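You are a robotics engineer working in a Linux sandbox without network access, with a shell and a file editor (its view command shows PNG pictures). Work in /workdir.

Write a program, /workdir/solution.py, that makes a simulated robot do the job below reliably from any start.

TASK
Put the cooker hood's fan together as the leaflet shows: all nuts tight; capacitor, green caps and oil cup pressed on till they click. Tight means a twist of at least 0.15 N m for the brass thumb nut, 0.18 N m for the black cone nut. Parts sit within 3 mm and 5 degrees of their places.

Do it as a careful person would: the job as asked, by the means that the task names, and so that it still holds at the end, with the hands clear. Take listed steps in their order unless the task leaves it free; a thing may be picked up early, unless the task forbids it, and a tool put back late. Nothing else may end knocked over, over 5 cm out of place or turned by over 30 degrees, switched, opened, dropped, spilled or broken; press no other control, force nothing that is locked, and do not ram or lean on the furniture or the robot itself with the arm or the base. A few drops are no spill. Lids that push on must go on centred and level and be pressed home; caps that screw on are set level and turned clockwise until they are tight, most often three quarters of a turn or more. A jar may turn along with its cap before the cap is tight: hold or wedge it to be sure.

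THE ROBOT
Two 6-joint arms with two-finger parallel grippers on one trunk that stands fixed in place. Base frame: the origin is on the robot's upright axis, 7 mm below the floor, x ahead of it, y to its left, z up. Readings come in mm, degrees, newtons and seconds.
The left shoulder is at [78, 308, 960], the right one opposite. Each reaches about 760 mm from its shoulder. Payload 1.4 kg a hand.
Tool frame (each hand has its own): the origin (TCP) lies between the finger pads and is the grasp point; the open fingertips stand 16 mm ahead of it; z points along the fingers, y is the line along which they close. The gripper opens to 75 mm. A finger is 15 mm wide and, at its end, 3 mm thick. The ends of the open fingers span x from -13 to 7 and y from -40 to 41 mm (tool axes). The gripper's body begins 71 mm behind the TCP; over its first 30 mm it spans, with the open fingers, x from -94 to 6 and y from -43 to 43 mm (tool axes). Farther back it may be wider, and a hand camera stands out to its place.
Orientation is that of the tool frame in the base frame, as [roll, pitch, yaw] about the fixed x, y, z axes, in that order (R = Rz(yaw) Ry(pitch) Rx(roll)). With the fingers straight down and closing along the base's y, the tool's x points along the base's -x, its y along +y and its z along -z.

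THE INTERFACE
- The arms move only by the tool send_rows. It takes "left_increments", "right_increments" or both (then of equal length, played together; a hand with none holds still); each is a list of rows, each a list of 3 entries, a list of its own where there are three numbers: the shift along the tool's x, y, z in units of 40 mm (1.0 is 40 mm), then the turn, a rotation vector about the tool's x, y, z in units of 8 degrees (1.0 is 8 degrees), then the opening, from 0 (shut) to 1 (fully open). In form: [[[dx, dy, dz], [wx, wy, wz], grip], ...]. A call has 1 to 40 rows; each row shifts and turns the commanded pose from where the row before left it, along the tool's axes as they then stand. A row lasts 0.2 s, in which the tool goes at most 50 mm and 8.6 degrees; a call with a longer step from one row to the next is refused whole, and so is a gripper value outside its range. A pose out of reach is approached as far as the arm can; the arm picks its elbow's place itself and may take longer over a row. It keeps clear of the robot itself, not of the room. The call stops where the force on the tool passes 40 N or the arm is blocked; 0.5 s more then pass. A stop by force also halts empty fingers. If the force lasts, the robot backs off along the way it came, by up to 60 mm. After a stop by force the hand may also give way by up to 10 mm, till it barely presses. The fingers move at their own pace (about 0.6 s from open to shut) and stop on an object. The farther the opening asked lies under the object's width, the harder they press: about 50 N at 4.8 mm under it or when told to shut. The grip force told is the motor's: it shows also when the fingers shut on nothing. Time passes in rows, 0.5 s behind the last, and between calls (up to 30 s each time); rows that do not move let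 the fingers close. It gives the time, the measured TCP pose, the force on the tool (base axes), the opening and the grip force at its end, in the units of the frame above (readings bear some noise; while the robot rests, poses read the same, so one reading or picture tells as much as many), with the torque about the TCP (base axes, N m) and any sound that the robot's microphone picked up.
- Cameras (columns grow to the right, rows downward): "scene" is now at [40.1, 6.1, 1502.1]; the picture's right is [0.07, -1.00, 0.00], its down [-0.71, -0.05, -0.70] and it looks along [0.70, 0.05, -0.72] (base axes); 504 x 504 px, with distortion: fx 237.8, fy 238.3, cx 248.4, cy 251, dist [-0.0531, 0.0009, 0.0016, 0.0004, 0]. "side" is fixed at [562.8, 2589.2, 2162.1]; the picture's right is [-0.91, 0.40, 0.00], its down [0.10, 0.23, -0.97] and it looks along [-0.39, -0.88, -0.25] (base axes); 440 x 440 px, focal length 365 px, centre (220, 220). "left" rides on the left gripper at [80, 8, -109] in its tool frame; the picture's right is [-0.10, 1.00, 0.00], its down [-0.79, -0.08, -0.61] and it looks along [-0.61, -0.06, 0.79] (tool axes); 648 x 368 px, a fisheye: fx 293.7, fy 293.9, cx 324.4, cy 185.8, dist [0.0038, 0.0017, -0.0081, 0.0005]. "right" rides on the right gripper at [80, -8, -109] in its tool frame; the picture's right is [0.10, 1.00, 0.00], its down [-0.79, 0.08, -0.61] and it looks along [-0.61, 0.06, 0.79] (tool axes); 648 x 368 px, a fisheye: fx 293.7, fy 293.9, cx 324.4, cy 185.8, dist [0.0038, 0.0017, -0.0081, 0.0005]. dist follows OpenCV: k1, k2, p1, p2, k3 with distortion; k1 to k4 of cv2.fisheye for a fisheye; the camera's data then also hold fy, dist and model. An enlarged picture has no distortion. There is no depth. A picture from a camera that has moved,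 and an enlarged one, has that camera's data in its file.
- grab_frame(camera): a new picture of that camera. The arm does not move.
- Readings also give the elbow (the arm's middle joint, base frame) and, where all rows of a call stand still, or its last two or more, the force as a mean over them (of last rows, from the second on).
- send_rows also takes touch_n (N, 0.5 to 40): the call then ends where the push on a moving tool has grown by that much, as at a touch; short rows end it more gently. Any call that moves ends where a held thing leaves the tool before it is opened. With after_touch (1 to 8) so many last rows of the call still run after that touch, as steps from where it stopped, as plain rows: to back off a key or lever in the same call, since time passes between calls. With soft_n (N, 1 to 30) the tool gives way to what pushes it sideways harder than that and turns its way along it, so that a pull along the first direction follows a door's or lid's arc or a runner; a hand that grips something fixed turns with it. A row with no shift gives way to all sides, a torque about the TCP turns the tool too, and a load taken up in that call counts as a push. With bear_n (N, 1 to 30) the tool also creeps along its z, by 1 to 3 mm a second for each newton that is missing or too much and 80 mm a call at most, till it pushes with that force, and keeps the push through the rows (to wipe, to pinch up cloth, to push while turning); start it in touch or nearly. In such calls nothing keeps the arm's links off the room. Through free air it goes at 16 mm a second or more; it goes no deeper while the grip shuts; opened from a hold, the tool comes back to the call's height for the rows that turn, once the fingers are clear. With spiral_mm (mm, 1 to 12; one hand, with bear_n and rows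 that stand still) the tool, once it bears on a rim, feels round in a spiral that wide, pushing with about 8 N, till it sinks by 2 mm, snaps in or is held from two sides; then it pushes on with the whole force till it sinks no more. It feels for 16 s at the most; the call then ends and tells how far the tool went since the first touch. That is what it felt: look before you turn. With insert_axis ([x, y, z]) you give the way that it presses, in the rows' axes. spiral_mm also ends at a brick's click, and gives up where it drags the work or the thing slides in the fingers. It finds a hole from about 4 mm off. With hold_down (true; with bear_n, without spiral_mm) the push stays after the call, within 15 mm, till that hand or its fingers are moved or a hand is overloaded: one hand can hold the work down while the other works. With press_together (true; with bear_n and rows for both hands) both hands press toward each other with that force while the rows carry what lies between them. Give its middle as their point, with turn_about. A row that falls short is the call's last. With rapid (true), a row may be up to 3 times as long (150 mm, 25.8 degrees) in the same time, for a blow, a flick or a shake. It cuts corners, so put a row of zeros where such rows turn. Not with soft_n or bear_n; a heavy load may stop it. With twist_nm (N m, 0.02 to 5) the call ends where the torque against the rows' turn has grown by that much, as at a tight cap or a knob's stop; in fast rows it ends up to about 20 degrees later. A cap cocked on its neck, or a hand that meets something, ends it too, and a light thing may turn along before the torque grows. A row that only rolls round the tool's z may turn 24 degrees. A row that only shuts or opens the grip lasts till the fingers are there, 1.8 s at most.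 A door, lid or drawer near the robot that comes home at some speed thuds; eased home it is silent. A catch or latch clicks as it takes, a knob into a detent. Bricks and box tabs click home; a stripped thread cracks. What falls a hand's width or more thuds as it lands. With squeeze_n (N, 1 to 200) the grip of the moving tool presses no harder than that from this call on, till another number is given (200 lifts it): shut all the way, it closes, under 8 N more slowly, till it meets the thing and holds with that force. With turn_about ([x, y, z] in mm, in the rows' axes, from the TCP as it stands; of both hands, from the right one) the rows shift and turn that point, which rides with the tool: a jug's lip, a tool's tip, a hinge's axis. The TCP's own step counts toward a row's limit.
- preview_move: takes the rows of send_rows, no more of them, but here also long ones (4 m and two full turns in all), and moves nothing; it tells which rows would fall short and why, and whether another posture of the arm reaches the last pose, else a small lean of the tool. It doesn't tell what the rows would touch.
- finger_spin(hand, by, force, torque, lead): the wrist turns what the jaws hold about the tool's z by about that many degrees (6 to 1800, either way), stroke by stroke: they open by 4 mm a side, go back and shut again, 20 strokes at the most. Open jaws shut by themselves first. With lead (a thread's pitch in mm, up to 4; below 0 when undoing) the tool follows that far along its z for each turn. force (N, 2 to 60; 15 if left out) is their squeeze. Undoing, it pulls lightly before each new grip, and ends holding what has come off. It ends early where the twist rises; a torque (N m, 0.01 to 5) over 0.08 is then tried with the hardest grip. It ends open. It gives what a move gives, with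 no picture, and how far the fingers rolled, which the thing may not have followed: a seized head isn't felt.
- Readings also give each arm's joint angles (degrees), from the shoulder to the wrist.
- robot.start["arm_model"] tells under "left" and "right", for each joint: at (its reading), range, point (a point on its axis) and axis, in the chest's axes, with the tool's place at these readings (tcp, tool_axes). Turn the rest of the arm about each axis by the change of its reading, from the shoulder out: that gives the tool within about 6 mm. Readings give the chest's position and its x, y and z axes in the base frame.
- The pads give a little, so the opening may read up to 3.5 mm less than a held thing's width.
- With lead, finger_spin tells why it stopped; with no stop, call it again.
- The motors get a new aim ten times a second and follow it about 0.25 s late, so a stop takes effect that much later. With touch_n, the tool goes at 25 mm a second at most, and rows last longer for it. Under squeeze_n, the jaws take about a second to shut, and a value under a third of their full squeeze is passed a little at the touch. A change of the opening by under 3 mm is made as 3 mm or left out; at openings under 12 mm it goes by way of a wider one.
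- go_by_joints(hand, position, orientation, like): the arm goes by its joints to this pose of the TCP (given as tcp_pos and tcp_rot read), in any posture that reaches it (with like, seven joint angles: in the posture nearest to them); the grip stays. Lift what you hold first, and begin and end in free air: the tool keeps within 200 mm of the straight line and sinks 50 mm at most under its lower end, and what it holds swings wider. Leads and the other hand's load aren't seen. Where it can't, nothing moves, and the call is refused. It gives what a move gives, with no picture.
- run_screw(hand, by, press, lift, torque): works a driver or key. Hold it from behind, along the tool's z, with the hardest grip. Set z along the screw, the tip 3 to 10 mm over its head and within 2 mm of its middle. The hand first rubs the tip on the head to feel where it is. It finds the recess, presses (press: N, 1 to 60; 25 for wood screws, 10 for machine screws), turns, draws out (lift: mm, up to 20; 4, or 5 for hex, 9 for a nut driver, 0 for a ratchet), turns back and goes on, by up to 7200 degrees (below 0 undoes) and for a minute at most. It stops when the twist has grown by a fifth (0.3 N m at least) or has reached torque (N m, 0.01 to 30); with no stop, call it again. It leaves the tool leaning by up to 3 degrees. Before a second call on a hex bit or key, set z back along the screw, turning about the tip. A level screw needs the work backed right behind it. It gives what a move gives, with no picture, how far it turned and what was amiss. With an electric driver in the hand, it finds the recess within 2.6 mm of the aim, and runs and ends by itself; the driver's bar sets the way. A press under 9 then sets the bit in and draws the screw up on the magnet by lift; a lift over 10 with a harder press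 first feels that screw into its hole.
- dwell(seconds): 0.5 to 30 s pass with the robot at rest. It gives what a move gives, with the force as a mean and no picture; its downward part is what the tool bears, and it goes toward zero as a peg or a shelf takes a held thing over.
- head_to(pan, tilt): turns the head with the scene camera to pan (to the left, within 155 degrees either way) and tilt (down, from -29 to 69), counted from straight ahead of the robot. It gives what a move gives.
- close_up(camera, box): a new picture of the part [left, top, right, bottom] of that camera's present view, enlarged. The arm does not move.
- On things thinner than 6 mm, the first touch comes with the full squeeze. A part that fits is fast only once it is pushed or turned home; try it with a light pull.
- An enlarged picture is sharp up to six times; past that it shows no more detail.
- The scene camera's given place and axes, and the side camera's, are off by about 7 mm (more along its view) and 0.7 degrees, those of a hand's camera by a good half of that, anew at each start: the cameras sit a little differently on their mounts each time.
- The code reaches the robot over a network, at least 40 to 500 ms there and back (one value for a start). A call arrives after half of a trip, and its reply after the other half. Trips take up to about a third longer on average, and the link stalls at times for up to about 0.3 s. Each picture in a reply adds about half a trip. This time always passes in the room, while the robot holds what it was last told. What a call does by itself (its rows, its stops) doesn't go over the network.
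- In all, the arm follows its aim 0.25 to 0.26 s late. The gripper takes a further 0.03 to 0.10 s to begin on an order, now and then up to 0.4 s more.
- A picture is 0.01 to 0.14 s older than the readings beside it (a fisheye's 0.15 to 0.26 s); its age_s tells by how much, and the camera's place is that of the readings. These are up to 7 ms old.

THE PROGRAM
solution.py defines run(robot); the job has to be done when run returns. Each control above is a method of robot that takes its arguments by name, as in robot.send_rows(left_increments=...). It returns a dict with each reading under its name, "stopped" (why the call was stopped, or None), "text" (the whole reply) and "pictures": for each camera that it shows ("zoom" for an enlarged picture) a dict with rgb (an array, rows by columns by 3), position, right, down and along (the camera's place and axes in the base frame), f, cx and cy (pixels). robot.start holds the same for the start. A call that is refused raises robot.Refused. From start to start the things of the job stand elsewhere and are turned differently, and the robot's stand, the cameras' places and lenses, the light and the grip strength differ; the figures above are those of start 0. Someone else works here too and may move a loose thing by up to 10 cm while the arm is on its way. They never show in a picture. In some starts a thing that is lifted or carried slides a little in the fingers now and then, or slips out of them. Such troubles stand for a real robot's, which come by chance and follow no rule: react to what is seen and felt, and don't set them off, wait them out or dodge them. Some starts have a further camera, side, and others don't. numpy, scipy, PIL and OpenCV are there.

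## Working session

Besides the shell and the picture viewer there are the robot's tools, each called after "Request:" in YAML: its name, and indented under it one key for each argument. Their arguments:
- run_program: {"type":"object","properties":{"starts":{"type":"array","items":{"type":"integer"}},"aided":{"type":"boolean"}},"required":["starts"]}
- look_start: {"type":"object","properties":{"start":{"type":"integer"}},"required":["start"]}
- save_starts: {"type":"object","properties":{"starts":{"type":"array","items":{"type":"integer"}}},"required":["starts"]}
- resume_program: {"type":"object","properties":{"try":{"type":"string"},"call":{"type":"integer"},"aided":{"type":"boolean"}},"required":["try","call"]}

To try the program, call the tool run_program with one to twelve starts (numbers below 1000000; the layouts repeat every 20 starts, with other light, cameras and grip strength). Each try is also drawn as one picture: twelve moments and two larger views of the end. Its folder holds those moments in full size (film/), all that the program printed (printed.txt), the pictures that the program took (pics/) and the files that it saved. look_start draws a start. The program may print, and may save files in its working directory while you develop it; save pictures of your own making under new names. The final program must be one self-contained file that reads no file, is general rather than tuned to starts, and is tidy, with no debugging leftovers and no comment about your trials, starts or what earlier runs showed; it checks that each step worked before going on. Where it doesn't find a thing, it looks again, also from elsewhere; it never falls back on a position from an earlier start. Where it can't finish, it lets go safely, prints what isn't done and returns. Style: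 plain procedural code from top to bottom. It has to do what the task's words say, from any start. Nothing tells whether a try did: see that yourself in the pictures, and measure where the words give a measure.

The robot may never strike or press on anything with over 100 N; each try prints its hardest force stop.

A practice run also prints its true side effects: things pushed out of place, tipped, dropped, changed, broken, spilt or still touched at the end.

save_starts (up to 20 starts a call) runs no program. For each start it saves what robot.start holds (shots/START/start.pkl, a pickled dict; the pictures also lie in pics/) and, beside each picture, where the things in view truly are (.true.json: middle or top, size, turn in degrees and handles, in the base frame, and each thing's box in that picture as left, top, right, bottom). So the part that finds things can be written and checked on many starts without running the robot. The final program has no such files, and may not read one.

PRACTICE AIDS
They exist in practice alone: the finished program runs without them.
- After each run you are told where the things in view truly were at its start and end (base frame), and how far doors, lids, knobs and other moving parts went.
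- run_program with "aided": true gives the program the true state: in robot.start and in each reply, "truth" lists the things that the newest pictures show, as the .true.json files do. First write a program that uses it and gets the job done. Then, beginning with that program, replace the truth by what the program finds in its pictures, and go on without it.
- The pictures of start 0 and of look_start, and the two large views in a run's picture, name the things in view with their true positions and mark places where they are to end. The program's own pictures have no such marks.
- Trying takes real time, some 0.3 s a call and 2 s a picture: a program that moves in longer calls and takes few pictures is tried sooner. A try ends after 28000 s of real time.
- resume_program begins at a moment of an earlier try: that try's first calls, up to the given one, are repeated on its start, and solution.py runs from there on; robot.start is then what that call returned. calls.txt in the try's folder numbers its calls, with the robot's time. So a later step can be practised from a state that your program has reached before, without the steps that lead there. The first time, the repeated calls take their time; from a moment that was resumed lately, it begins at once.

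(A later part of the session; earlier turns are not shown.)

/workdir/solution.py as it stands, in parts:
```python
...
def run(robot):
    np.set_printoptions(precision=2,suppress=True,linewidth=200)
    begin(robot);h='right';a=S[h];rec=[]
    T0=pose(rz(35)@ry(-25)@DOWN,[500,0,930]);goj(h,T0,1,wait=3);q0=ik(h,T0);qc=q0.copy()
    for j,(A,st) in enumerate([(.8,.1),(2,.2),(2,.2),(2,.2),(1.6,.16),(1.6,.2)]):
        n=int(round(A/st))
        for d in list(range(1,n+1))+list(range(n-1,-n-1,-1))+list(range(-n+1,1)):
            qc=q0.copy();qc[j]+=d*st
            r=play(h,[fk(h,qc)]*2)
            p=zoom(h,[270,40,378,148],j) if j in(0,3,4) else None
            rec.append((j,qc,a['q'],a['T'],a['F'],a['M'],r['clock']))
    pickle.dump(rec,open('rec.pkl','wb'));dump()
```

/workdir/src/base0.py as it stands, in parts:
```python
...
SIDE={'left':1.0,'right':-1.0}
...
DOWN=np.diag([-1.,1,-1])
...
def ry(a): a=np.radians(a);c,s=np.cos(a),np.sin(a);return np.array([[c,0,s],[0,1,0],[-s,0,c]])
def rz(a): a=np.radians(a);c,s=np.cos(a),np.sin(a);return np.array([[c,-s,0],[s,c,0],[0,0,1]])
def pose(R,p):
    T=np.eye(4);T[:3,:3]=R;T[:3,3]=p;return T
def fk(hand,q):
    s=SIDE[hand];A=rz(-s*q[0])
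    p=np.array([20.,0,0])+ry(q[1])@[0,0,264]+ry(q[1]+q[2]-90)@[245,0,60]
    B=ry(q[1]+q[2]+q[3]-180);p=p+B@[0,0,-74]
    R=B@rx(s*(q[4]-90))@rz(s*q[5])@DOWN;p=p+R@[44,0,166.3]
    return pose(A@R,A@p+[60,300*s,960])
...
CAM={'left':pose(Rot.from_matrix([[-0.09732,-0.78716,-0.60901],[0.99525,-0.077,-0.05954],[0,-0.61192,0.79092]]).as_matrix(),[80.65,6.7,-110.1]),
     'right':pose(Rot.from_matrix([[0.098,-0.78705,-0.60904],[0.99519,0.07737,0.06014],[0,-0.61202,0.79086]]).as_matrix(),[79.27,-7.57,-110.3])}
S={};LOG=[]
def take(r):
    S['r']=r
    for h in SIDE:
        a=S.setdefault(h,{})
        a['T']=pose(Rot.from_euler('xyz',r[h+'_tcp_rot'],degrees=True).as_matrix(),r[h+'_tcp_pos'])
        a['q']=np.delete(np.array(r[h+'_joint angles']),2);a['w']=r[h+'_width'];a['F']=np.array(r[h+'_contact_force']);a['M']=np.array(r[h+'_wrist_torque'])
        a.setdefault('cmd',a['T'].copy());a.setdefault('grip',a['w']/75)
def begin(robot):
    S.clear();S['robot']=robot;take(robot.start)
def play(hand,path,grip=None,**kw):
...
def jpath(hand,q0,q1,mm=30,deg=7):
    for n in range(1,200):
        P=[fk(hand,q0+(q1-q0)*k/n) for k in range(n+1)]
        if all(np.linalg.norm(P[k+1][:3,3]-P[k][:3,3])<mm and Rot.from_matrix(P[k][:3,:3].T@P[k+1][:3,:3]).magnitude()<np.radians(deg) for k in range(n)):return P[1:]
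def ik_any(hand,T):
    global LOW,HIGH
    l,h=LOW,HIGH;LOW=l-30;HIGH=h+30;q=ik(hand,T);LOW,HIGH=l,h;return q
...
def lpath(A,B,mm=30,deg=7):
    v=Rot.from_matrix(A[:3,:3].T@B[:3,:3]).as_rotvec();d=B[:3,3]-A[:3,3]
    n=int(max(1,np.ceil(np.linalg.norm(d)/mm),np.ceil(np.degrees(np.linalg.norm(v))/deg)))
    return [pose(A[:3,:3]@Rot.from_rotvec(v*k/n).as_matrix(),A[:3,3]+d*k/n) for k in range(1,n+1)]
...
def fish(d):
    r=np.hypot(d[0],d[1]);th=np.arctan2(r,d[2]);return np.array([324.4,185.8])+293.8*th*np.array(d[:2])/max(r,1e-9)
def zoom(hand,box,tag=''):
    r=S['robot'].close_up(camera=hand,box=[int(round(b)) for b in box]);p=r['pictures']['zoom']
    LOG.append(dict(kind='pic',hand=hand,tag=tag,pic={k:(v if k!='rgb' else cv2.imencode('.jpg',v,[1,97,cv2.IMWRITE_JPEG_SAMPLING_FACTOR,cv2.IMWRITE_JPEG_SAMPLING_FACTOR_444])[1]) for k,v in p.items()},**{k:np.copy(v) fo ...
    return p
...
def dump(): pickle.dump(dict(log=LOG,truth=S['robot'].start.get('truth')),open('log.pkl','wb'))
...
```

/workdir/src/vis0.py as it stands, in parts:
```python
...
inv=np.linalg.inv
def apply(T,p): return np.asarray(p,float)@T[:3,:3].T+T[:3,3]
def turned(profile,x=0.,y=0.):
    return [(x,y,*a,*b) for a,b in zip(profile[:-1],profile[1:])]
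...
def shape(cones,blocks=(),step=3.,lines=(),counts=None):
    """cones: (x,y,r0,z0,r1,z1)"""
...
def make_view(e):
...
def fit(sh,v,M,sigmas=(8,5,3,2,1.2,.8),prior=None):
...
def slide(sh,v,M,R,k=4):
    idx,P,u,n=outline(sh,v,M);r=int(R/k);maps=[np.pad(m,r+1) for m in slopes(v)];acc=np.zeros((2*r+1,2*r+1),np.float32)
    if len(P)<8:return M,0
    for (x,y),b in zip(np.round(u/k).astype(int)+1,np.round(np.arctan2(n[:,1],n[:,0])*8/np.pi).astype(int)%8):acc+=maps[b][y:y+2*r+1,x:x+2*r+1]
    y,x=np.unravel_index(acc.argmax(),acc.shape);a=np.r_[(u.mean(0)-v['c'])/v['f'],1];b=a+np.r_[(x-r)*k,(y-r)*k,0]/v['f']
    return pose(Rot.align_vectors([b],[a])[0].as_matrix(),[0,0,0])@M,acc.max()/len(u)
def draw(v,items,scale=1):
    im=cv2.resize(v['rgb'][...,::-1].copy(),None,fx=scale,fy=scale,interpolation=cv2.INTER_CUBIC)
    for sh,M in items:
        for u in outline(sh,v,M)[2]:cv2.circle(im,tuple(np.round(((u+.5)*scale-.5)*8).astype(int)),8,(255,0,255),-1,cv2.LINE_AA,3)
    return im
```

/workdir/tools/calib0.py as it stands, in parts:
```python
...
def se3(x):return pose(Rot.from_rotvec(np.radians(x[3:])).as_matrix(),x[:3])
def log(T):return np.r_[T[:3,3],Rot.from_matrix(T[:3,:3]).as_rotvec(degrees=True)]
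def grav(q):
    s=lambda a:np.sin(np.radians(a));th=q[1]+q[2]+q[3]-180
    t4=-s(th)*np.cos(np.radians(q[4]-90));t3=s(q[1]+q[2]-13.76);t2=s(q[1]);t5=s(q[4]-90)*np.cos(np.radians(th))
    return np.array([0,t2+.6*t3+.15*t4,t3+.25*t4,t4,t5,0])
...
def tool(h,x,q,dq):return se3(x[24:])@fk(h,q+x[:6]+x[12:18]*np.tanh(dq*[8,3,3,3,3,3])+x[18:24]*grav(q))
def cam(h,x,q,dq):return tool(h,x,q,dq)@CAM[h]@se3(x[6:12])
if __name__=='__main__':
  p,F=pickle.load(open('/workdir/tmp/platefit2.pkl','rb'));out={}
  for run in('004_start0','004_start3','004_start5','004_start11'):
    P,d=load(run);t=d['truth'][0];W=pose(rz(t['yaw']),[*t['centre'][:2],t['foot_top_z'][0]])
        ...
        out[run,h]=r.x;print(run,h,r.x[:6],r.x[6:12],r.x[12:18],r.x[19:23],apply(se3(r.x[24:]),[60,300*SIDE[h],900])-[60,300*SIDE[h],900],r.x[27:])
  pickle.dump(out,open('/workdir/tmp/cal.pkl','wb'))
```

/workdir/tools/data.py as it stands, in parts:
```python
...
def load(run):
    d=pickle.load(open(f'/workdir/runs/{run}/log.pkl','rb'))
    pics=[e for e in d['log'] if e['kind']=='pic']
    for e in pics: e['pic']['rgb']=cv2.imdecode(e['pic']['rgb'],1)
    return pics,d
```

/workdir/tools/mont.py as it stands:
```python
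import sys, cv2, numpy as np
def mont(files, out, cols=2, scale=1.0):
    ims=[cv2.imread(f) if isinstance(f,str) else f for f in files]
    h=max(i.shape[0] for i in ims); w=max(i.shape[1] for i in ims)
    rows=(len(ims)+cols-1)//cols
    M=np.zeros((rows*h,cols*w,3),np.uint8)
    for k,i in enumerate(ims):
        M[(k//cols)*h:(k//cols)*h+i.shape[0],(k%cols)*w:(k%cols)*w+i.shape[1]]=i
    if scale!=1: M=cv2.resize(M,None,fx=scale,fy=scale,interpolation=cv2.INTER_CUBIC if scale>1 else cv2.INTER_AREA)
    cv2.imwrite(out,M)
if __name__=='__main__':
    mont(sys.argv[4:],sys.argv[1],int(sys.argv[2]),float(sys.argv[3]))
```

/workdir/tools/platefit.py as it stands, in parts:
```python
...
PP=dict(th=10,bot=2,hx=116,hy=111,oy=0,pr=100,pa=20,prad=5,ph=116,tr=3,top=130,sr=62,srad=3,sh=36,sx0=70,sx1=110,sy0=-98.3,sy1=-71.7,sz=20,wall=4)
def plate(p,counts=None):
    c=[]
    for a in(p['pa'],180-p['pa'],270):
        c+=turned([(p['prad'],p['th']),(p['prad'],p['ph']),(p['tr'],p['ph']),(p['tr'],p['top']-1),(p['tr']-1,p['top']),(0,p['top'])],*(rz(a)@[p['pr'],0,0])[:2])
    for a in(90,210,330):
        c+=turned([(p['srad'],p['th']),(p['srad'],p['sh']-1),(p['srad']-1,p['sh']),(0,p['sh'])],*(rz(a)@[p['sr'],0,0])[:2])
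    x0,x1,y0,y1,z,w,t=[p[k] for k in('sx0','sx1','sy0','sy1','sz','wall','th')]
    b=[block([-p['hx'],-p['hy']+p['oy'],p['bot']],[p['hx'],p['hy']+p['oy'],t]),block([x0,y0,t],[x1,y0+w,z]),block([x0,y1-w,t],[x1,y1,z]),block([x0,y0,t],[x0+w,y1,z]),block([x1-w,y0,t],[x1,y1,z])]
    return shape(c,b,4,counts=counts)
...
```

View /workdir/tmp/a.png

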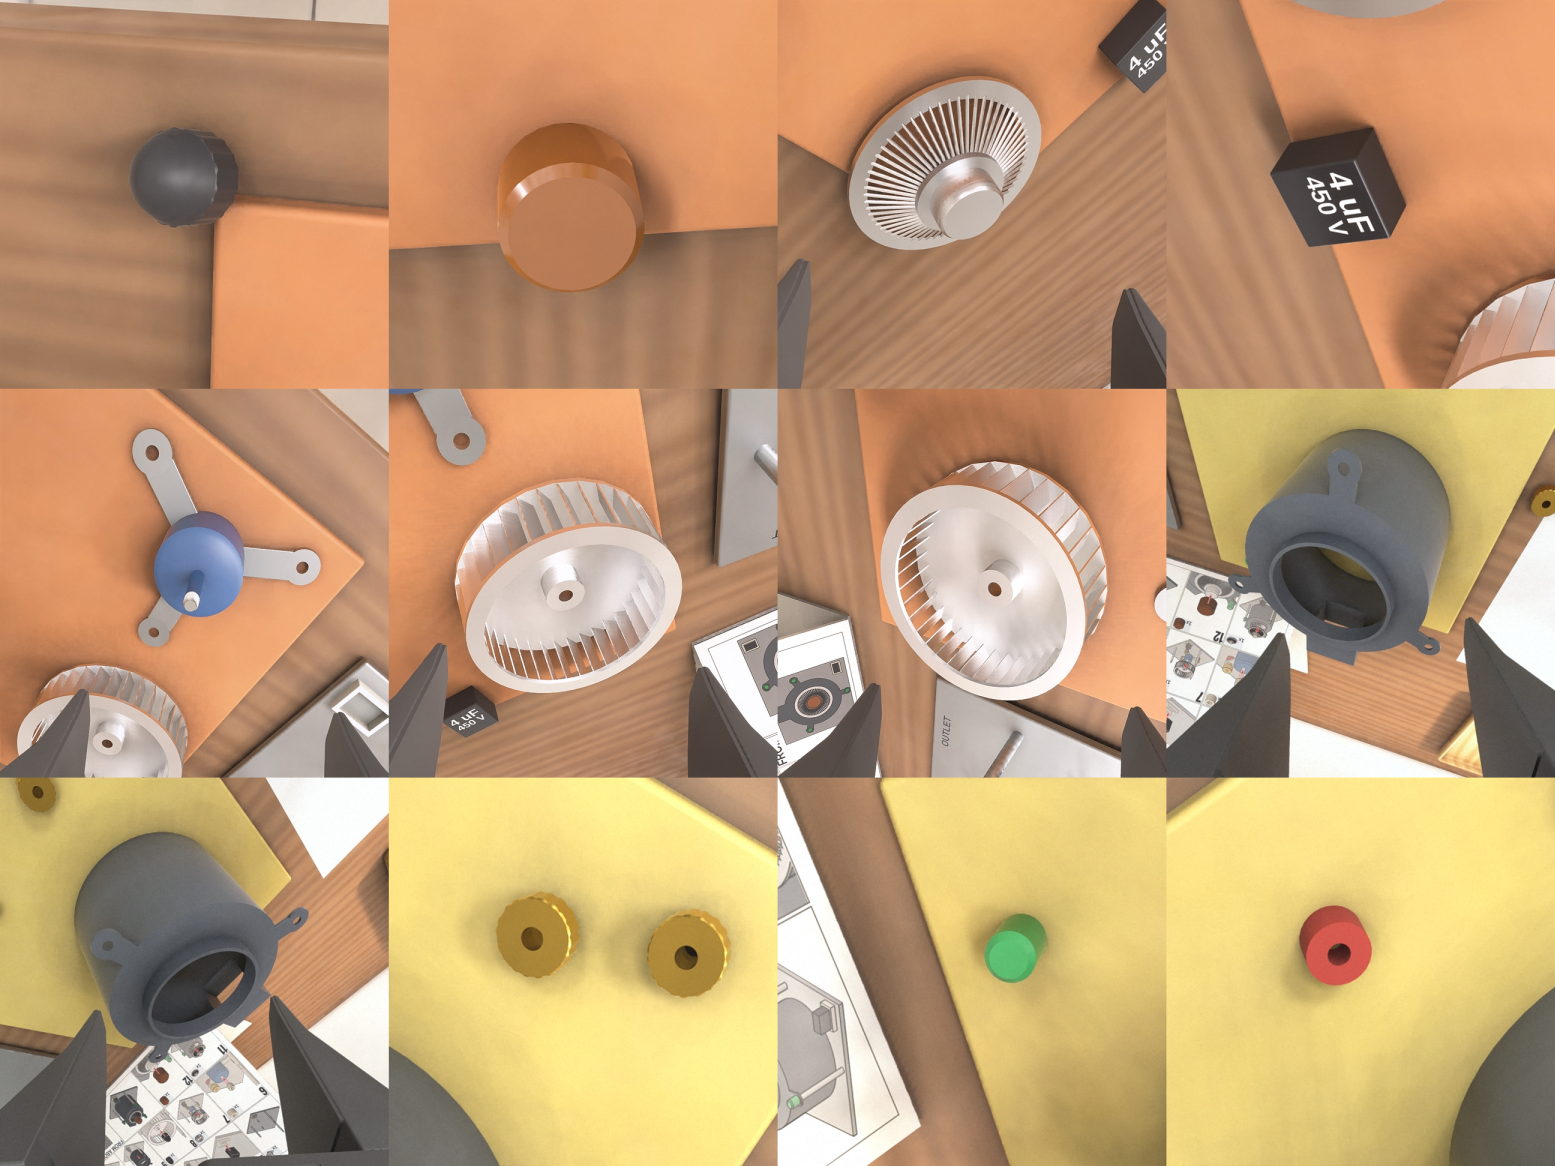

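```bash
cd /workdir && python3 - <<'EOF'
import pickle,numpy as np
c=pickle.load(open('tmp/cal.pkl','rb'))
s="CAL={"+",".join("'%s':np.array(%s)"%(h,np.round(c['004_start0',h],4).tolist()) for h in('left','right'))+"}\n"
p=pickle.load(open('tmp/platefit2.pkl','rb'))[0]
src=open('tools/platefit.py').read()
s+="PP="+repr({k:round(float(v),2) for k,v in p.items()})+"\n"+src[src.index('def plate'):src.index('if __name')]
src=open('tools/calib0.py').read();s+=src[src.index('def se3'):src.index('if __name')]
s+='''
np.set_printoptions(precision=2,suppress=True,linewidth=200)
OUT=open('out.txt','w')
def P(*x):print(*x,file=OUT,flush=True)
LAG=np.array([.42,1.6,.8,1.2,.85,1.1]);BIAS=np.array([0,0,-.2,.05,0,0])
def qread(h):
    a=S[h];q=a['q'].copy()
    J=np.array([(fk(h,q+.01*e)[:3,3]-fk(h,q)[:3,3])/.01 for e in np.eye(6)]).T
    return q+np.linalg.solve(J.T@J/.1**2+np.eye(6)/.06**2,J.T@(a['T'][:3,3]-fk(h,q)[:3,3])/.1**2)
def now(h):q=qread(h);return tool(h,CAL[h],q,ik_any(h,S[h]['cmd'])-q)
def motor(h,T):
    x=CAL[h];q=ik_any(h,inv(se3(x[24:]))@T);q=q-x[:6];return q-x[18:24]*grav(q)
def drive(h,Q,grip=None,wait=1,**kw):
    a=S[h];q=qread(h);s=np.clip((ik_any(h,a['cmd'])-q-BIAS)/LAG,-1,1);path=[];last=ik_any(h,a['cmd'])
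    for n in Q:
        s=np.clip(s+(n-q)/.3,-1,1);q=n;c=n+BIAS+LAG*s;path+=jpath(h,last,c,45,8);last=c
    a['goal']=q
    r=play(h,path+[path[-1]]*wait,grip,**kw)
    if r['stopped'] or 'bear_n' in kw:P(extra(r));resync(h)
    return r
def resync(h):
    r=S['r'];r=S['robot'].go_by_joints(hand=h,position=r[h+'_tcp_pos'],orientation=r[h+'_tcp_rot']);S[h]['cmd']=S[h]['T'].copy();take(r)
def extra(r):return [l for l in r['text'].split('\\n') if not l.startswith(('left_','right_','chest','head','right joints','left joints'))]
def mj(h,T,grip=None):
    q0=qread(h);q1=motor(h,T);n=len(jpath(h,q0,q1));t=np.arange(1,n+3)/(n+2);t=1-(1-t)**1.5
    return drive(h,[q0+(q1-q0)*k for k in t],grip)
def ml(h,T,grip=None,mm=8,**kw):return drive(h,[motor(h,X) for X in lpath(now(h),T,mm,4)],grip,**kw)
def up(T,z):return pose(np.eye(3),z if np.ndim(z) else [0,0,z])@T
def grip(h,w,**kw):return play(h,[S[h]['cmd']]*2,w/75,**kw)
def look(h,X,rad):
    d=apply(inv(now(h)@CAM[h]@se3(CAL[h][6:12])),X);u=fish(d);k=np.clip(293.8*np.arctan(rad/np.linalg.norm(d)),54,183)
    u=np.clip(u,[k,k],[648-k,368-k]);p=zoom(h,[u[0]-k,u[1]-k,u[0]+k,u[1]+k]);v=make_view(dict(pic=p,hand=h,w=S[h]['w']));v['C']=now(h)@CAM[h]@se3(CAL[h][6:12]);return v
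def grasp_R(h,X,pitch,spin=0):return rz(np.degrees(np.arctan2(X[1]-300*SIDE[h],X[0]-60))+spin)@ry(-pitch)@DOWN
PLATE=plate(PP);MOUNT=shape(turned([(3.5,0),(10,0),(10,12),(3.5,12),(3.5,0)]),step=1)
def see(v,sh,W,R=40,sg=(5,3,2,1.2,.8)):
    M,s,_=fit(sh,v,slide(sh,v,inv(v['C'])@W,R)[0],sg);return v['C']@M,s
NP=[0]
def show(v,items):NP[0]+=1;cv2.imwrite('v%02d.jpg'%NP[0],draw(v,[(s,inv(v['C'])@W) for s,W in items]))
'''
open('src/exp0.py','w').write(s)
EOF
cat > tools/mk0.sh <<'EOF'
cd /workdir; (cat src/base0.py; grep -v '^from base0' src/vis0.py; cat src/exp0.py; cat) > solution.py
EOF
sh tools/mk0.sh <<'EOF'
def run(robot):
    begin(robot);h='left';a=S[h];W=pose(rz(-88),[544,72,747]);X=np.array([396,344,757.])
    G=pose(grasp_R(h,X,15),X+[0,0,18])@pose(np.eye(3),[0,0,0]);G[:3,3]=X+[0,0,6]-G[:3,2]*12
    mj(h,up(G,45),40/75);P('err',now(h)[:3,3]-up(G,45)[:3,3],qread(h)-a['goal'])
    v=look(h,X,30);O,s=see(v,MOUNT,pose(np.eye(3),X));show(v,[(MOUNT,O)]);P('mount',O[:3,3],s)
    ml(h,G);P('err',now(h)[:3,3]-G[:3,3],qread(h)-a['goal'])
    grip(h,0,squeeze_n=20);P('w',a['w']);H=inv(now(h))@pose(np.eye(3),X)
    ml(h,up(G,150),mm=25)
    v=look(h,(now(h)@H)[:3,3],25);O,s=see(v,MOUNT,now(h)@H);show(v,[(MOUNT,O)]);P('held',log(inv(H)@inv(now(h))@O),s);H=inv(now(h))@O
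    St=apply(W,rz(210)@[62,0,36]);R=grasp_R(h,St,15);T=pose(R,St-R@H[:3,3])
    mj(h,up(T,130));ml(h,up(T,40),mm=20)
    v=look(h,St,120);W,s=see(v,PLATE,W);show(v,[(PLATE,W)]);P('plate',log(W),s)
    St=apply(W,rz(210)@[62,0,36]);T=pose(R,St-R@H[:3,3])
    for k in range(8):
        q=motor(h,up(T,8));d=np.array([1,-2.5,1.5,2,-1.5,1.5])
        drive(h,[q+d*t for t in ([1,1,.7,.4,.15,0] if k<4 else [1,1,.5,0])]);P('again',now(h)[:3,3]-up(T,8)[:3,3],qread(h)-a['goal'])
    v=look(h,St,40);show(v,[(PLATE,W),(MOUNT,now(h)@H)])
    for off,kw in [([0,0,0],{}),([2,0,0],{}),([0,2,0],{}),([3,0,0],dict(spiral_mm=6)),([0,-3,0],dict(spiral_mm=6)),([-3,2,0],dict(spiral_mm=10)),([2,3,0],dict(spiral_mm=10))]:
        ml(h,up(T,25));ml(h,up(up(T,off),3));P('above',off,now(h)[:3,3]-T[:3,3])
        r=play(h,[a['cmd']]*10,bear_n=8,insert_axis=(a['cmd'][:3,:3].T@[0,0,-1.]).tolist(),**kw);P(kw,extra(r),a['F']);resync(h);P('   now',now(h)[:3,3]-T[:3,3])
        v=look(h,St,40);O,s=see(v,MOUNT,now(h)@H);P('   slip',log(inv(H)@inv(now(h))@O),s,O[:3,3]-St);show(v,[(PLATE,W),(MOUNT,O)])
        ml(h,up(now(h),30))
    dump()
EOF
```

```text
(no output)
```

Request:
run_program:
  starts: [0]
  aided: true

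```text
start 0: the program crashed; ended at 11 s after 6 calls; force stops 1, the hardest at 40 N; side effects: none; picture: runs/011_start0/film.png
truly, at the start (base frame, mm): fan back plate middle [544.0, 72.0, 812.0], turned -88.0 degrees; fan motor middle [473.0, -179.0, 794.0], turned -84.0 degrees; rubber mount middle [342.0, 222.0, 753.0], turned -1.0 degrees; rubber mount middle [308.0, 516.0, 753.0], turned 102.0 degrees; rubber mount middle [396.0, 344.0, 763.0], turned 98.0 degrees; white shaft spacer middle [420.0, -320.0, 763.0], turned -28.0 degrees; fan impeller middle [618.0, -148.0, 778.0], turned 107.0 degrees; fan housing middle [526.0, 424.0, 818.0], turned -84.0 degrees; grease guard middle [686.0, -360.0, 778.0], turned -135.0 degrees; brass thumb nut middle [357.0, 481.0, 766.0], turned -172.0 degrees; brass thumb nut middle [444.0, 562.0, 756.0], turned -107.0 degrees; brass thumb nut middle [380.0, 442.0, 766.0], turned 92.0 degrees; black cone nut middle [416.0, -430.0, 767.0], turned -109.0 degrees; green push cap middle [408.0, 195.0, 755.0], turned 5.0 degrees; green push cap middle [638.0, 298.0, 766.0], turned -145.0 degrees; green push cap middle [320.0, 377.0, 756.0], turned 121.0 degrees
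truly, at the end (base frame, mm): fan back plate middle [544.0, 72.0, 812.0], turned -88.0 degrees; fan motor middle [473.0, -179.0, 794.0], turned -84.0 degrees; rubber mount middle [342.0, 222.0, 753.0], turned -1.0 degrees; rubber mount middle [308.0, 516.0, 753.0], turned 102.0 degrees; rubber mount middle [396.0, 344.0, 763.0], turned 98.0 degrees; white shaft spacer middle [420.0, -320.0, 763.0], turned -28.0 degrees; fan impeller middle [618.0, -148.0, 778.0], turned 107.0 degrees; fan housing middle [528.0, 424.0, 818.0], turned -83.0 degrees; grease guard middle [686.0, -360.0, 778.0], turned -135.0 degrees; brass thumb nut middle [357.0, 481.0, 766.0], turned -172.0 degrees; brass thumb nut middle [444.0, 562.0, 756.0], turned -107.0 degrees; brass thumb nut middle [380.0, 442.0, 766.0], turned 92.0 degrees; black cone nut middle [416.0, -430.0, 767.0], turned -109.0 degrees; green push cap middle [408.0, 195.0, 755.0], turned 5.0 degrees; green push cap middle [638.0, 298.0, 766.0], turned -145.0 degrees; green push cap middle [320.0, 377.0, 756.0], turned 121.0 degrees
STOP stopped in row 1 (left hand): the force on the tool passed its limit at 40 N (the readings are from after the stop); the commanded pose is now the measured one
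Traceback (most recent call last):
  File "solution.py", line 269, in run
    mj(h,up(T,130));ml(h,up(T,40),mm=20)
    ~~^^^^^^^^^^^^^
  File "solution.py", line 245, in mj
    q0=qread(h);q1=motor(h,T);n=len(jpath(h,q0,q1));t=np.arange(1,n+3)/(n+2);t=1-(1-t)**1.5
                   ~~~~~^^^^^
  File "solution.py", line 232, in motor
    x=CAL[h];q=ik_any(h,inv(se3(x[24:]))@T);q=q-x[:6];return q-x[18:24]*grav(q)
                                              ~^~~~~~
TypeError: unsupported operand type(s) for -: 'NoneType' and 'float'
```

```bash
cd /workdir && cat runs/011_start0/out.txt; python3 tools/mont.py tmp/a.png 4 .55 runs/011_start0/v*.jpg
```

```text
err [-1.41  1.4  -1.37] [-0.02  0.43 -0.12  0.29  0.05  0.46]
mount [395.64 346.11 755.65] 0.9234637510430506
err [-2.63  3.92 20.74] [ 0.27 -3.18 -0.86  4.38  1.66  0.36]
w 1.9
held [-2.65 -1.51 -3.56  1.04  3.71 -0.31] 0.05195876946046677
```

View /workdir/tmp/a.png

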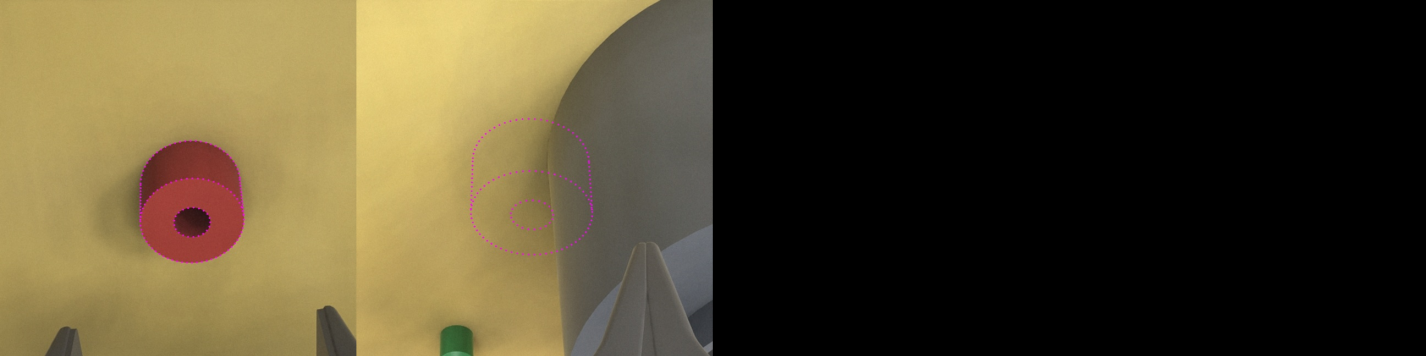

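```bash
cd /workdir && sed -i 's/X=np.array(\[396,344,757.\])/X=np.array([342,222,747.])/; s/grasp_R(h,X,15)/grasp_R(h,X,25)/; s/grasp_R(h,St,15)/grasp_R(h,St,25)/; s/mj(h,up(T,130))/mj(h,up(T,110))/; s/X+\[0,0,6\]-G\[:3,2\]\*12/X+[0,0,8]-G[:3,2]*11/' solution.py
```

```text
(no output)
```

Request:
run_program:
  starts: [0]
  aided: true

```text
start 0: the program ran to its end; ended at 118 s after 60 calls; force stops 0; side effects: hf mount0 is still touched; picture: runs/012_start0/film.png
truly, at the start (base frame, mm): fan back plate middle [544.0, 72.0, 812.0], turned -88.0 degrees; fan motor middle [473.0, -179.0, 794.0], turned -84.0 degrees; rubber mount middle [342.0, 222.0, 753.0], turned -1.0 degrees; rubber mount middle [308.0, 516.0, 753.0], turned 102.0 degrees; rubber mount middle [396.0, 344.0, 763.0], turned 98.0 degrees; white shaft spacer middle [420.0, -320.0, 763.0], turned -28.0 degrees; fan impeller middle [618.0, -148.0, 778.0], turned 107.0 degrees; fan housing middle [526.0, 424.0, 818.0], turned -84.0 degrees; grease guard middle [686.0, -360.0, 778.0], turned -135.0 degrees; brass thumb nut middle [357.0, 481.0, 766.0], turned -172.0 degrees; brass thumb nut middle [444.0, 562.0, 756.0], turned -107.0 degrees; brass thumb nut middle [380.0, 442.0, 766.0], turned 92.0 degrees; black cone nut middle [416.0, -430.0, 767.0], turned -109.0 degrees; green push cap middle [408.0, 195.0, 755.0], turned 5.0 degrees; green push cap middle [638.0, 298.0, 766.0], turned -145.0 degrees; green push cap middle [320.0, 377.0, 756.0], turned 121.0 degrees
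truly, at the end (base frame, mm): fan back plate middle [544.0, 72.0, 812.0], turned -88.0 degrees; fan motor middle [473.0, -179.0, 794.0], turned -84.0 degrees; rubber mount middle [520.0, 139.0, 791.0], turned -1.0 degrees; rubber mount middle [308.0, 516.0, 753.0], turned 102.0 degrees; rubber mount middle [396.0, 344.0, 763.0], turned 98.0 degrees; white shaft spacer middle [420.0, -320.0, 763.0], turned -28.0 degrees; fan impeller middle [618.0, -148.0, 778.0], turned 107.0 degrees; fan housing middle [526.0, 424.0, 818.0], turned -83.0 degrees; grease guard middle [686.0, -360.0, 778.0], turned -135.0 degrees; brass thumb nut middle [357.0, 481.0, 766.0], turned -172.0 degrees; brass thumb nut middle [444.0, 562.0, 756.0], turned -107.0 degrees; brass thumb nut middle [380.0, 442.0, 766.0], turned 92.0 degrees; black cone nut middle [416.0, -430.0, 767.0], turned -109.0 degrees; green push cap middle [408.0, 195.0, 755.0], turned 5.0 degrees; green push cap middle [638.0, 298.0, 766.0], turned -145.0 degrees; green push cap middle [320.0, 377.0, 756.0], turned 121.0 degrees
STOP stopped in row 10 (left hand): it sank and bears again, or is held from two sides; the commanded pose is now the measured one
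STOP stopped in row 10 (left hand): it sank and bears again, or is held from two sides; the commanded pose is now the measured one
STOP stopped in row 10 (left hand): it sank and bears again, or is held from two sides; the commanded pose is now the measured one
```

```bash
cd /workdir && cat runs/012_start0/out.txt; python3 tools/mont.py tmp/a.png 4 .55 runs/012_start0/v*.jpg
```

```text
err [-1.66  2.32 -2.53] [-0.12  0.68 -0.17  0.47  0.02  0.48]
mount [342.36 222.94 746.22] 0.8720797056718327
err [-3.99  3.06  5.54] [-0.02 -1.35 -0.5   3.3   0.17 -0.06]
w 17.0
held [-1.86  3.89 -0.91  2.18  1.56  1.7 ] 0.1511853437403557
plate [544.71  72.98 748.33   0.07  -0.02 -88.11] 0.6925302948519938
again [-3.42 -1.54 -0.9 ] [-0.    0.04  0.09  0.38 -0.29 -0.43]
again [-2.64 -2.33 -1.54] [ 0.09  0.16  0.08  0.06 -0.12 -0.22]
again [-2.26 -1.   -0.37] [-0.03 -0.09  0.29 -0.05 -0.01 -0.32]
again [-4.03 -0.99 -1.78] [-0.05 -0.05  0.47  0.06 -0.31 -0.43]
again [-4.71 -0.8  -2.08] [-0.01 -0.14  0.69 -0.03 -0.12 -0.12]
again [-2.66 -1.72 -1.66] [ 0.04  0.29 -0.17  0.4  -0.1  -0.33]
again [-3.71 -1.43 -2.4 ] [ 0.03  0.13  0.29  0.09 -0.1  -0.13]
again [-5.74 -1.51 -3.61] [ 0.18  0.    0.77 -0.06 -0.02 -0.42]
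above [0, 0, 0] [-2.4  -1.68  1.57]
{} ['clock: 39.2'] [-3.   0.4  8. ]
   now [-0.32 -2.61 -2.21]
   slip [ 1.74  7.    0.   12.71 -0.25  2.74] 0.12709772666787497 [ 2.06  4.09 -2.38]
above [2, 0, 0] [ 1.12 -2.76  2.9 ]
{} ['clock: 48.0'] [-2.5  1.1  9.7]
   now [ 2.77 -3.01 -2.06]
   slip [ 3.64  3.5   0.27 -0.34  4.66 -0.32] 0.11318753530493482 [ 6.59  0.12 -1.96]
above [0, 2, 0] [-1.67  0.78  3.43]
{} ['clock: 57.1'] [-2.4  0.1  8.7]
   now [ 1.83  0.64 -6.47]
   slip [-1.45  6.57 -1.39  3.62  4.84  2.12] 0.16316041443581586 [ 1.06  7.17 -7.94]
above [3, 0, 0] [ 2.17 -0.19  4.47]
{'spiral_mm': 6} ['clock: 68.7', 'the left tool went since the first touch: [10.8, -3.9, -19.7]', 'stopped in row 10 (left hand): it sank and bears again, or is held from two sides; the commanded pose is now the measured one'] [-1.   1.2  6. ]
   now [ 16.08  -4.92 -25.2 ]
   slip [-7.55 11.39  5.81 15.01  1.41  2.52] 0.2510856848005474 [ 10.51   6.78 -19.64]
above [0, -3, 0] [0.38 0.09 2.62]
{'spiral_mm': 6} ['clock: 93.7', 'the left tool went since the first touch: [2.1, -1.1, -3.3]'] [ 3.4 -0.4  8.4]
   now [ 3.91 -1.81 -5.76]
   slip [-0.22  5.69 -1.98  2.76  3.27  2.39] 0.1039286562525446 [ 7.39  3.15 -7.06]
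above [-3, 2, 0] [-3.38  2.88  3.56]
{'spiral_mm': 10} ['clock: 103.0', 'the left tool went since the first touch: [1.4, -0.4, -5.1]', 'stopped in row 10 (left hand): it sank and bears again, or is held from two sides; the commanded pose is now the measured one'] [-0.4  1.2  4.4]
   now [-1.18  2.11 -8.04]
   slip [ 6.16  5.19 -2.91 11.94 -2.9   1.39] 0.14528452744309495 [  5.5    6.72 -11.16]
above [2, 3, 0] [1.9  1.09 4.11]
{'spiral_mm': 10} ['clock: 114.3', 'the left tool went since the first touch: [4.4, 3.2, -18.9]', 'stopped in row 10 (left hand): it sank and bears again, or is held from two sides; the commanded pose is now the measured one'] [-0.7  0.1  4.7]
   now [  6.77   5.12 -25.45]
   slip [-3.04  5.08  2.25  3.94  5.51  2.91] 0.13185596066176303 [  4.49  10.79 -23.33]
```

View /workdir/tmp/a.png

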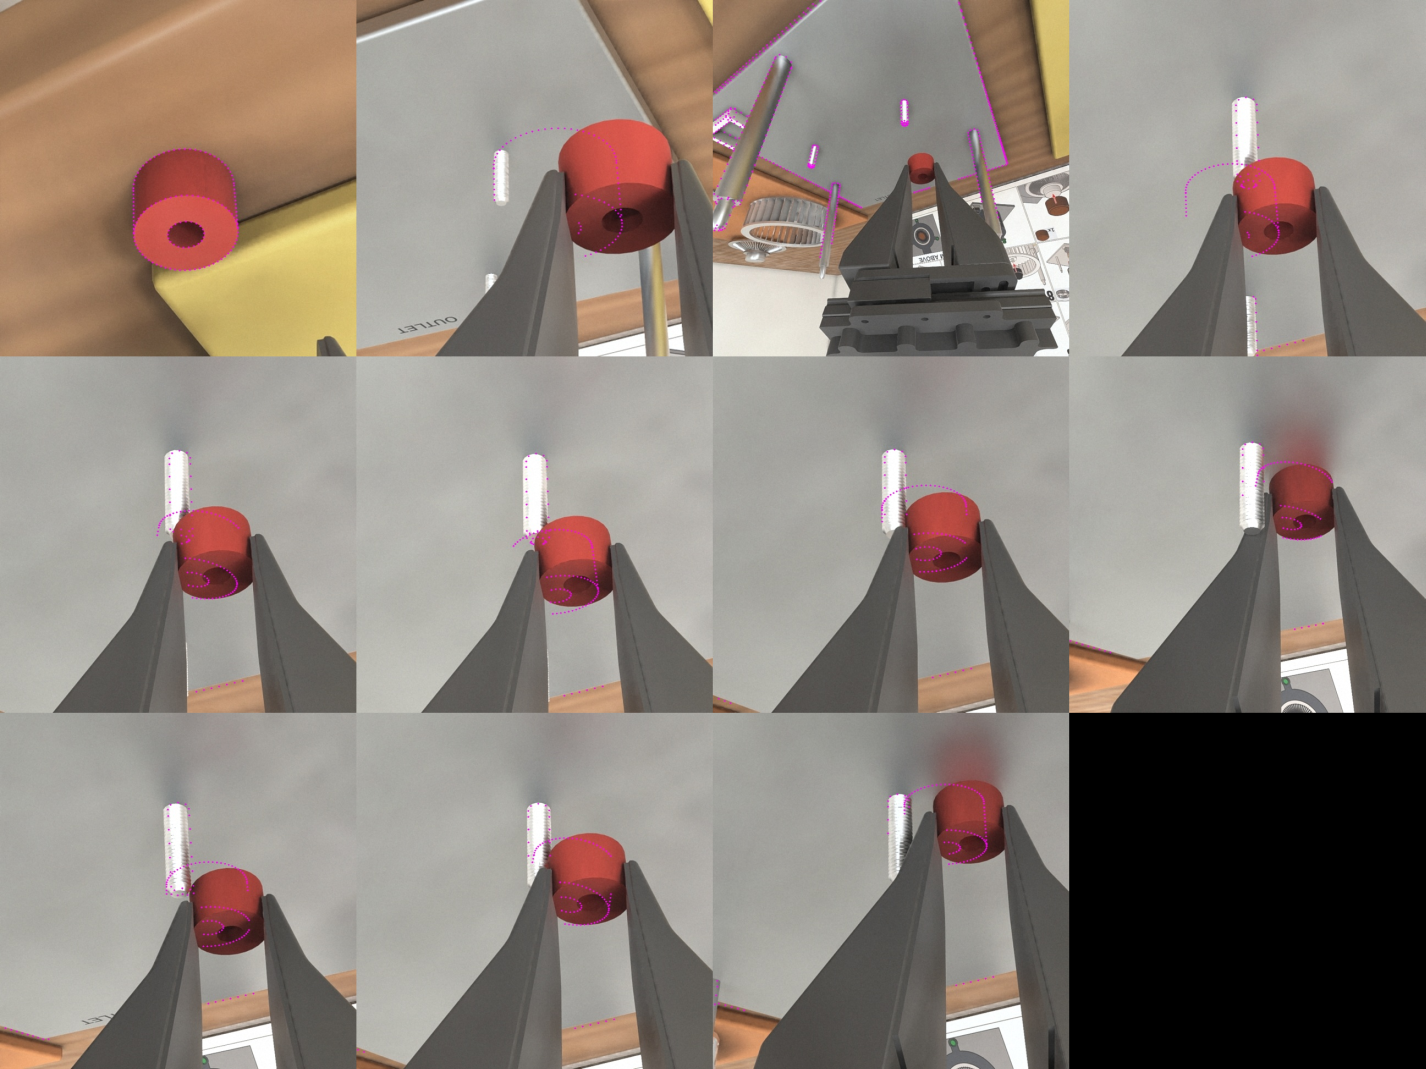

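```bash
cd /workdir && sed -i 's/q=q-x\[:6\];return q-x\[18:24\]\*grav(q)/q=q-x[:6];return q-x[18:24]*grav(q)/' src/exp0.py && sh tools/mk0.sh <<'EOF'
def fine(h,H,X,tol=.5,n=12):
    a=S[h];J=[1,3,4]
    for k in range(n):
        e=X-(now(h)@H)[:3,3];P('    fine',e)
        if np.hypot(*e[:2])<tol and abs(e[2])<3:return
        q=qread(h);A=np.array([((fk(h,q+.01*v)@H)[:3,3]-(fk(h,q)@H)[:3,3])/.01 for v in np.eye(6)]).T
        d=np.zeros(6)
        if abs(e[2])>2.5:d[J]=np.linalg.solve(A[:,J],e)
        else:d[3:5]=np.linalg.solve(A[:2,3:5],e[:2])
        d[np.abs(d)<.07]=0
        play(h,[fk(h,q+d+BIAS+LAG*np.sign(d))]*2+[fk(h,q+d+BIAS)])
def run(robot):
    begin(robot);h='left';a=S[h];W=pose(rz(-88),[544,72,747]);X=np.array([308,516,747.])
    G=pose(grasp_R(h,X,25),X+[0,0,18])@pose(np.eye(3),[0,0,0]);G[:3,3]=X+[0,0,8]-G[:3,2]*11
    mj(h,up(G,45),40/75);P('err',now(h)[:3,3]-up(G,45)[:3,3],qread(h)-a['goal'])
    v=look(h,X,30);O,s=see(v,MOUNT,pose(np.eye(3),X));show(v,[(MOUNT,O)]);P('mount',O[:3,3],s)
    ml(h,G);P('err',now(h)[:3,3]-G[:3,3],qread(h)-a['goal'])
    grip(h,0,squeeze_n=20);P('w',a['w']);H=inv(now(h))@pose(np.eye(3),X);H[1,3]=0
    ml(h,up(G,150),mm=25)
    v=look(h,(now(h)@H)[:3,3],25);O,s=see(v,MOUNT,now(h)@H,100);show(v,[(MOUNT,O)]);P('held',log(inv(H)@inv(now(h))@O),s);H=inv(now(h))@O
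    St=apply(W,rz(210)@[62,0,36]);R=grasp_R(h,St,25);T=pose(R,St-R@H[:3,3])
    mj(h,up(T,[-170,60,130]));mj(h,up(T,110));ml(h,up(T,40),mm=20)
    v=look(h,St,120);W,s=see(v,PLATE,W);show(v,[(PLATE,W)]);P('plate',log(W),s)
    St=apply(W,rz(210)@[62,0,36]);T=pose(R,St-R@H[:3,3])
    for off,kw in [([0,0,0],{}),([1.5,0,0],{}),([0,1.5,0],{}),([3,0,0],dict(spiral_mm=6)),([0,-3,0],dict(spiral_mm=6)),([-3,2,0],dict(spiral_mm=10)),([2,3,0],dict(spiral_mm=10))]:
        ml(h,up(T,25));ml(h,up(up(T,off),4));fine(h,H,St+off+[0,0,4]);P('above',off,(now(h)@H)[:3,3]-St)
        r=play(h,[a['cmd']]*10,bear_n=8,insert_axis=(a['cmd'][:3,:3].T@[0,0,-1.]).tolist(),**kw);P(kw,extra(r),a['F']);resync(h);P('   now',(now(h)@H)[:3,3]-St)
        v=look(h,St,40);O,s=see(v,MOUNT,now(h)@H);P('   slip',log(inv(H)@inv(now(h))@O),s,O[:3,3]-St);show(v,[(PLATE,W),(MOUNT,O)])
        ml(h,up(now(h),30))
    dump()
EOF
```

```text
(no output)
```

Request:
run_program:
  starts: [0]
  aided: true

```text
start 0: the program ran to its end; ended at 162 s after 73 calls; force stops 0; side effects: hf mount1 is still touched; picture: runs/013_start0/film.png
truly, at the start (base frame, mm): fan back plate middle [544.0, 72.0, 812.0], turned -88.0 degrees; fan motor middle [473.0, -179.0, 794.0], turned -84.0 degrees; rubber mount middle [342.0, 222.0, 753.0], turned -1.0 degrees; rubber mount middle [308.0, 516.0, 753.0], turned 102.0 degrees; rubber mount middle [396.0, 344.0, 763.0], turned 98.0 degrees; white shaft spacer middle [420.0, -320.0, 763.0], turned -28.0 degrees; fan impeller middle [618.0, -148.0, 778.0], turned 107.0 degrees; fan housing middle [526.0, 424.0, 818.0], turned -84.0 degrees; grease guard middle [686.0, -360.0, 778.0], turned -135.0 degrees; brass thumb nut middle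 [357.0, 481.0, 766.0], turned -172.0 degrees; brass thumb nut middle [444.0, 562.0, 756.0], turned -107.0 degrees; brass thumb nut middle [380.0, 442.0, 766.0], turned 92.0 degrees; black cone nut middle [416.0, -430.0, 767.0], turned -109.0 degrees; green push cap middle [408.0, 195.0, 755.0], turned 5.0 degrees; green push cap middle [638.0, 298.0, 766.0], turned -145.0 degrees; green push cap middle [320.0, 377.0, 756.0], turned 121.0 degrees
truly, at the end (base frame, mm): fan back plate middle [544.0, 72.0, 812.0], turned -88.0 degrees; fan motor middle [473.0, -179.0, 794.0], turned -84.0 degrees; rubber mount middle [342.0, 222.0, 753.0], turned -1.0 degrees; rubber mount middle [507.0, 128.0, 817.0], turned 68.0 degrees; rubber mount middle [396.0, 344.0, 763.0], turned 98.0 degrees; white shaft spacer middle [420.0, -320.0, 763.0], turned -28.0 degrees; fan impeller middle [618.0, -148.0, 778.0], turned 107.0 degrees; fan housing middle [526.0, 424.0, 818.0], turned -84.0 degrees; grease guard middle [686.0, -360.0, 778.0], turned -135.0 degrees; brass thumb nut middle [357.0, 482.0, 766.0], turned -172.0 degrees; brass thumb nut middle [444.0, 562.0, 756.0], turned -107.0 degrees; brass thumb nut middle [380.0, 442.0, 766.0], turned 92.0 degrees; black cone nut middle [416.0, -430.0, 767.0], turned -109.0 degrees; green push cap middle [408.0, 195.0, 755.0], turned 5.0 degrees; green push cap middle [638.0, 298.0, 766.0], turned -145.0 degrees; green push cap middle [320.0, 377.0, 756.0], turned 121.0 degrees
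STOP stopped in row 10 (left hand): it sank and bears again, or is held from two sides; the commanded pose is now the measured one
```

```bash
cd /workdir && cat runs/013_start0/out.txt; python3 tools/mont.py tmp/a.png 5 .45 runs/013_start0/v*.jpg
```

```text
err [-0.97 -2.04 -2.63] [-0.03  0.52  0.07  0.1   0.16  0.19]
mount [306.21 518.95 745.96] 0.8933101195820219
err [-2.49 -3.74  7.78] [-0.14 -1.58 -0.57  3.52 -0.21  0.16]
w 17.7
held [-4.02 -1.9  -1.92  0.32  0.62 20.88] 0.3768116343843631
plate [544.77  72.47 747.85   0.01  -0.   -87.96] 0.6264954363475387
    fine [1.06 0.09 0.01]
    fine [ 0.75 -0.21  0.64]
    fine [0.78 0.97 0.54]
    fine [ 0.12 -0.77  0.54]
    fine [-0.08 -0.35  0.55]
above [0, 0, 0] [0.08 0.35 3.45]
{} ['clock: 31.1'] [-0.2  1.4  6.1]
   now [ 5.86 -2.84 -2.26]
   slip [ -1.09  -0.46   0.34  -3.28   4.15 -19.82] 0.4662310819157488 [ 4.71 -2.5  -1.97]
    fine [1.38 0.89 0.18]
    fine [0.69 1.14 1.17]
    fine [1.54 2.39 1.38]
    fine [0.58 0.19 1.3 ]
    fine [ 0.09 -0.88  1.2 ]
    fine [-0.11 -1.03  1.3 ]
    fine [-0.33 -1.77  1.22]
    fine [-0.02 -0.93  1.26]
    fine [-0.03 -0.86  1.26]
    fine [ 0.2  -0.45  1.27]
above [1.5, 0, 0] [1.3  0.45 2.73]
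{} ['clock: 52.4'] [-0.7  1.8  6.3]
   now [ 7.01 -2.17 -2.47]
   slip [ -2.2   -0.7    0.96  -4.21   6.31 -12.6 ] 0.5023720716566967 [ 4.83 -1.33 -1.58]
    fine [ 0.32  0.52 -0.16]
    fine [0.02 0.29 0.4 ]
above [0, 1.5, 0] [-0.02  1.21  3.6 ]
{} ['clock: 62.7'] [-1.2  1.   6.7]
   now [ 4.57 -0.48 -3.7 ]
   slip [-1.51 -1.12  0.2  -1.04 12.84 56.05] 0.46031826178927654 [ 2.68 -0.36 -3.59]
    fine [ 1.46  0.28 -0.79]
    fine [ 0.33 -0.31 -0.39]
above [3, 0, 0] [2.67 0.31 4.39]
{'spiral_mm': 6} ['clock: 75.0', 'the left tool went since the first touch: [5.1, -1.5, -7.7]', 'stopped in row 10 (left hand): it sank and bears again, or is held from two sides; the commanded pose is now the measured one'] [-1.   1.1  4.4]
   now [ 12.62  -2.9  -10.59]
   slip [ 2.75 -0.55 -1.53 -6.67 -2.49  1.38] 0.36284559655768267 [ 14.48  -5.03 -12.06]
    fine [-0.01 -2.81  0.68]
    fine [-0.15 -2.13  1.3 ]
    fine [ 0.71 -0.2   1.47]
    fine [0.22 0.95 1.16]
    fine [ 0.01 -0.74  1.51]
    fine [ 0.05 -0.1   1.43]
above [0, -3, 0] [-0.05 -2.9   2.57]
{'spiral_mm': 6} ['clock: 107.1', 'the left tool went since the first touch: [-0.9, -0.2, -2.9]'] [ 6.  -2.4  7.6]
   now [ 8.84 -6.67 -0.11]
   slip [  4.07   0.09  -1.74  -2.69 -10.62   0.4 ] 0.27144322566520074 [12.38 -9.25 -0.77]
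    fine [-0.94  0.61 -0.83]
    fine [-0.1  -0.02  0.16]
above [-3, 2, 0] [-2.9   2.02  3.84]
{'spiral_mm': 10} ['clock: 134.4', 'the left tool went since the first touch: [0.7, -0.8, 0.0]'] [ 1.7  1.6 10.7]
   now [ 4.44 -0.82 -2.88]
   slip [  3.17  -0.02  -0.52  -1.4  -12.83   9.85] 0.3016208182370774 [ 6.91 -2.84 -3.22]
    fine [ 0.31  0.33 -0.07]
above [2, 3, 0] [1.69 2.67 4.07]
{'spiral_mm': 10} ['clock: 158.9', 'the left tool went since the first touch: [0.8, -0.8, -0.1]'] [1.2 1.6 9.2]
   now [ 4.06  1.74 -3.16]
   slip [ 4.74  0.35 -2.51 -1.27 -8.16 -2.17] 0.25039181161303675 [ 8.08 -0.93 -5.52]
```

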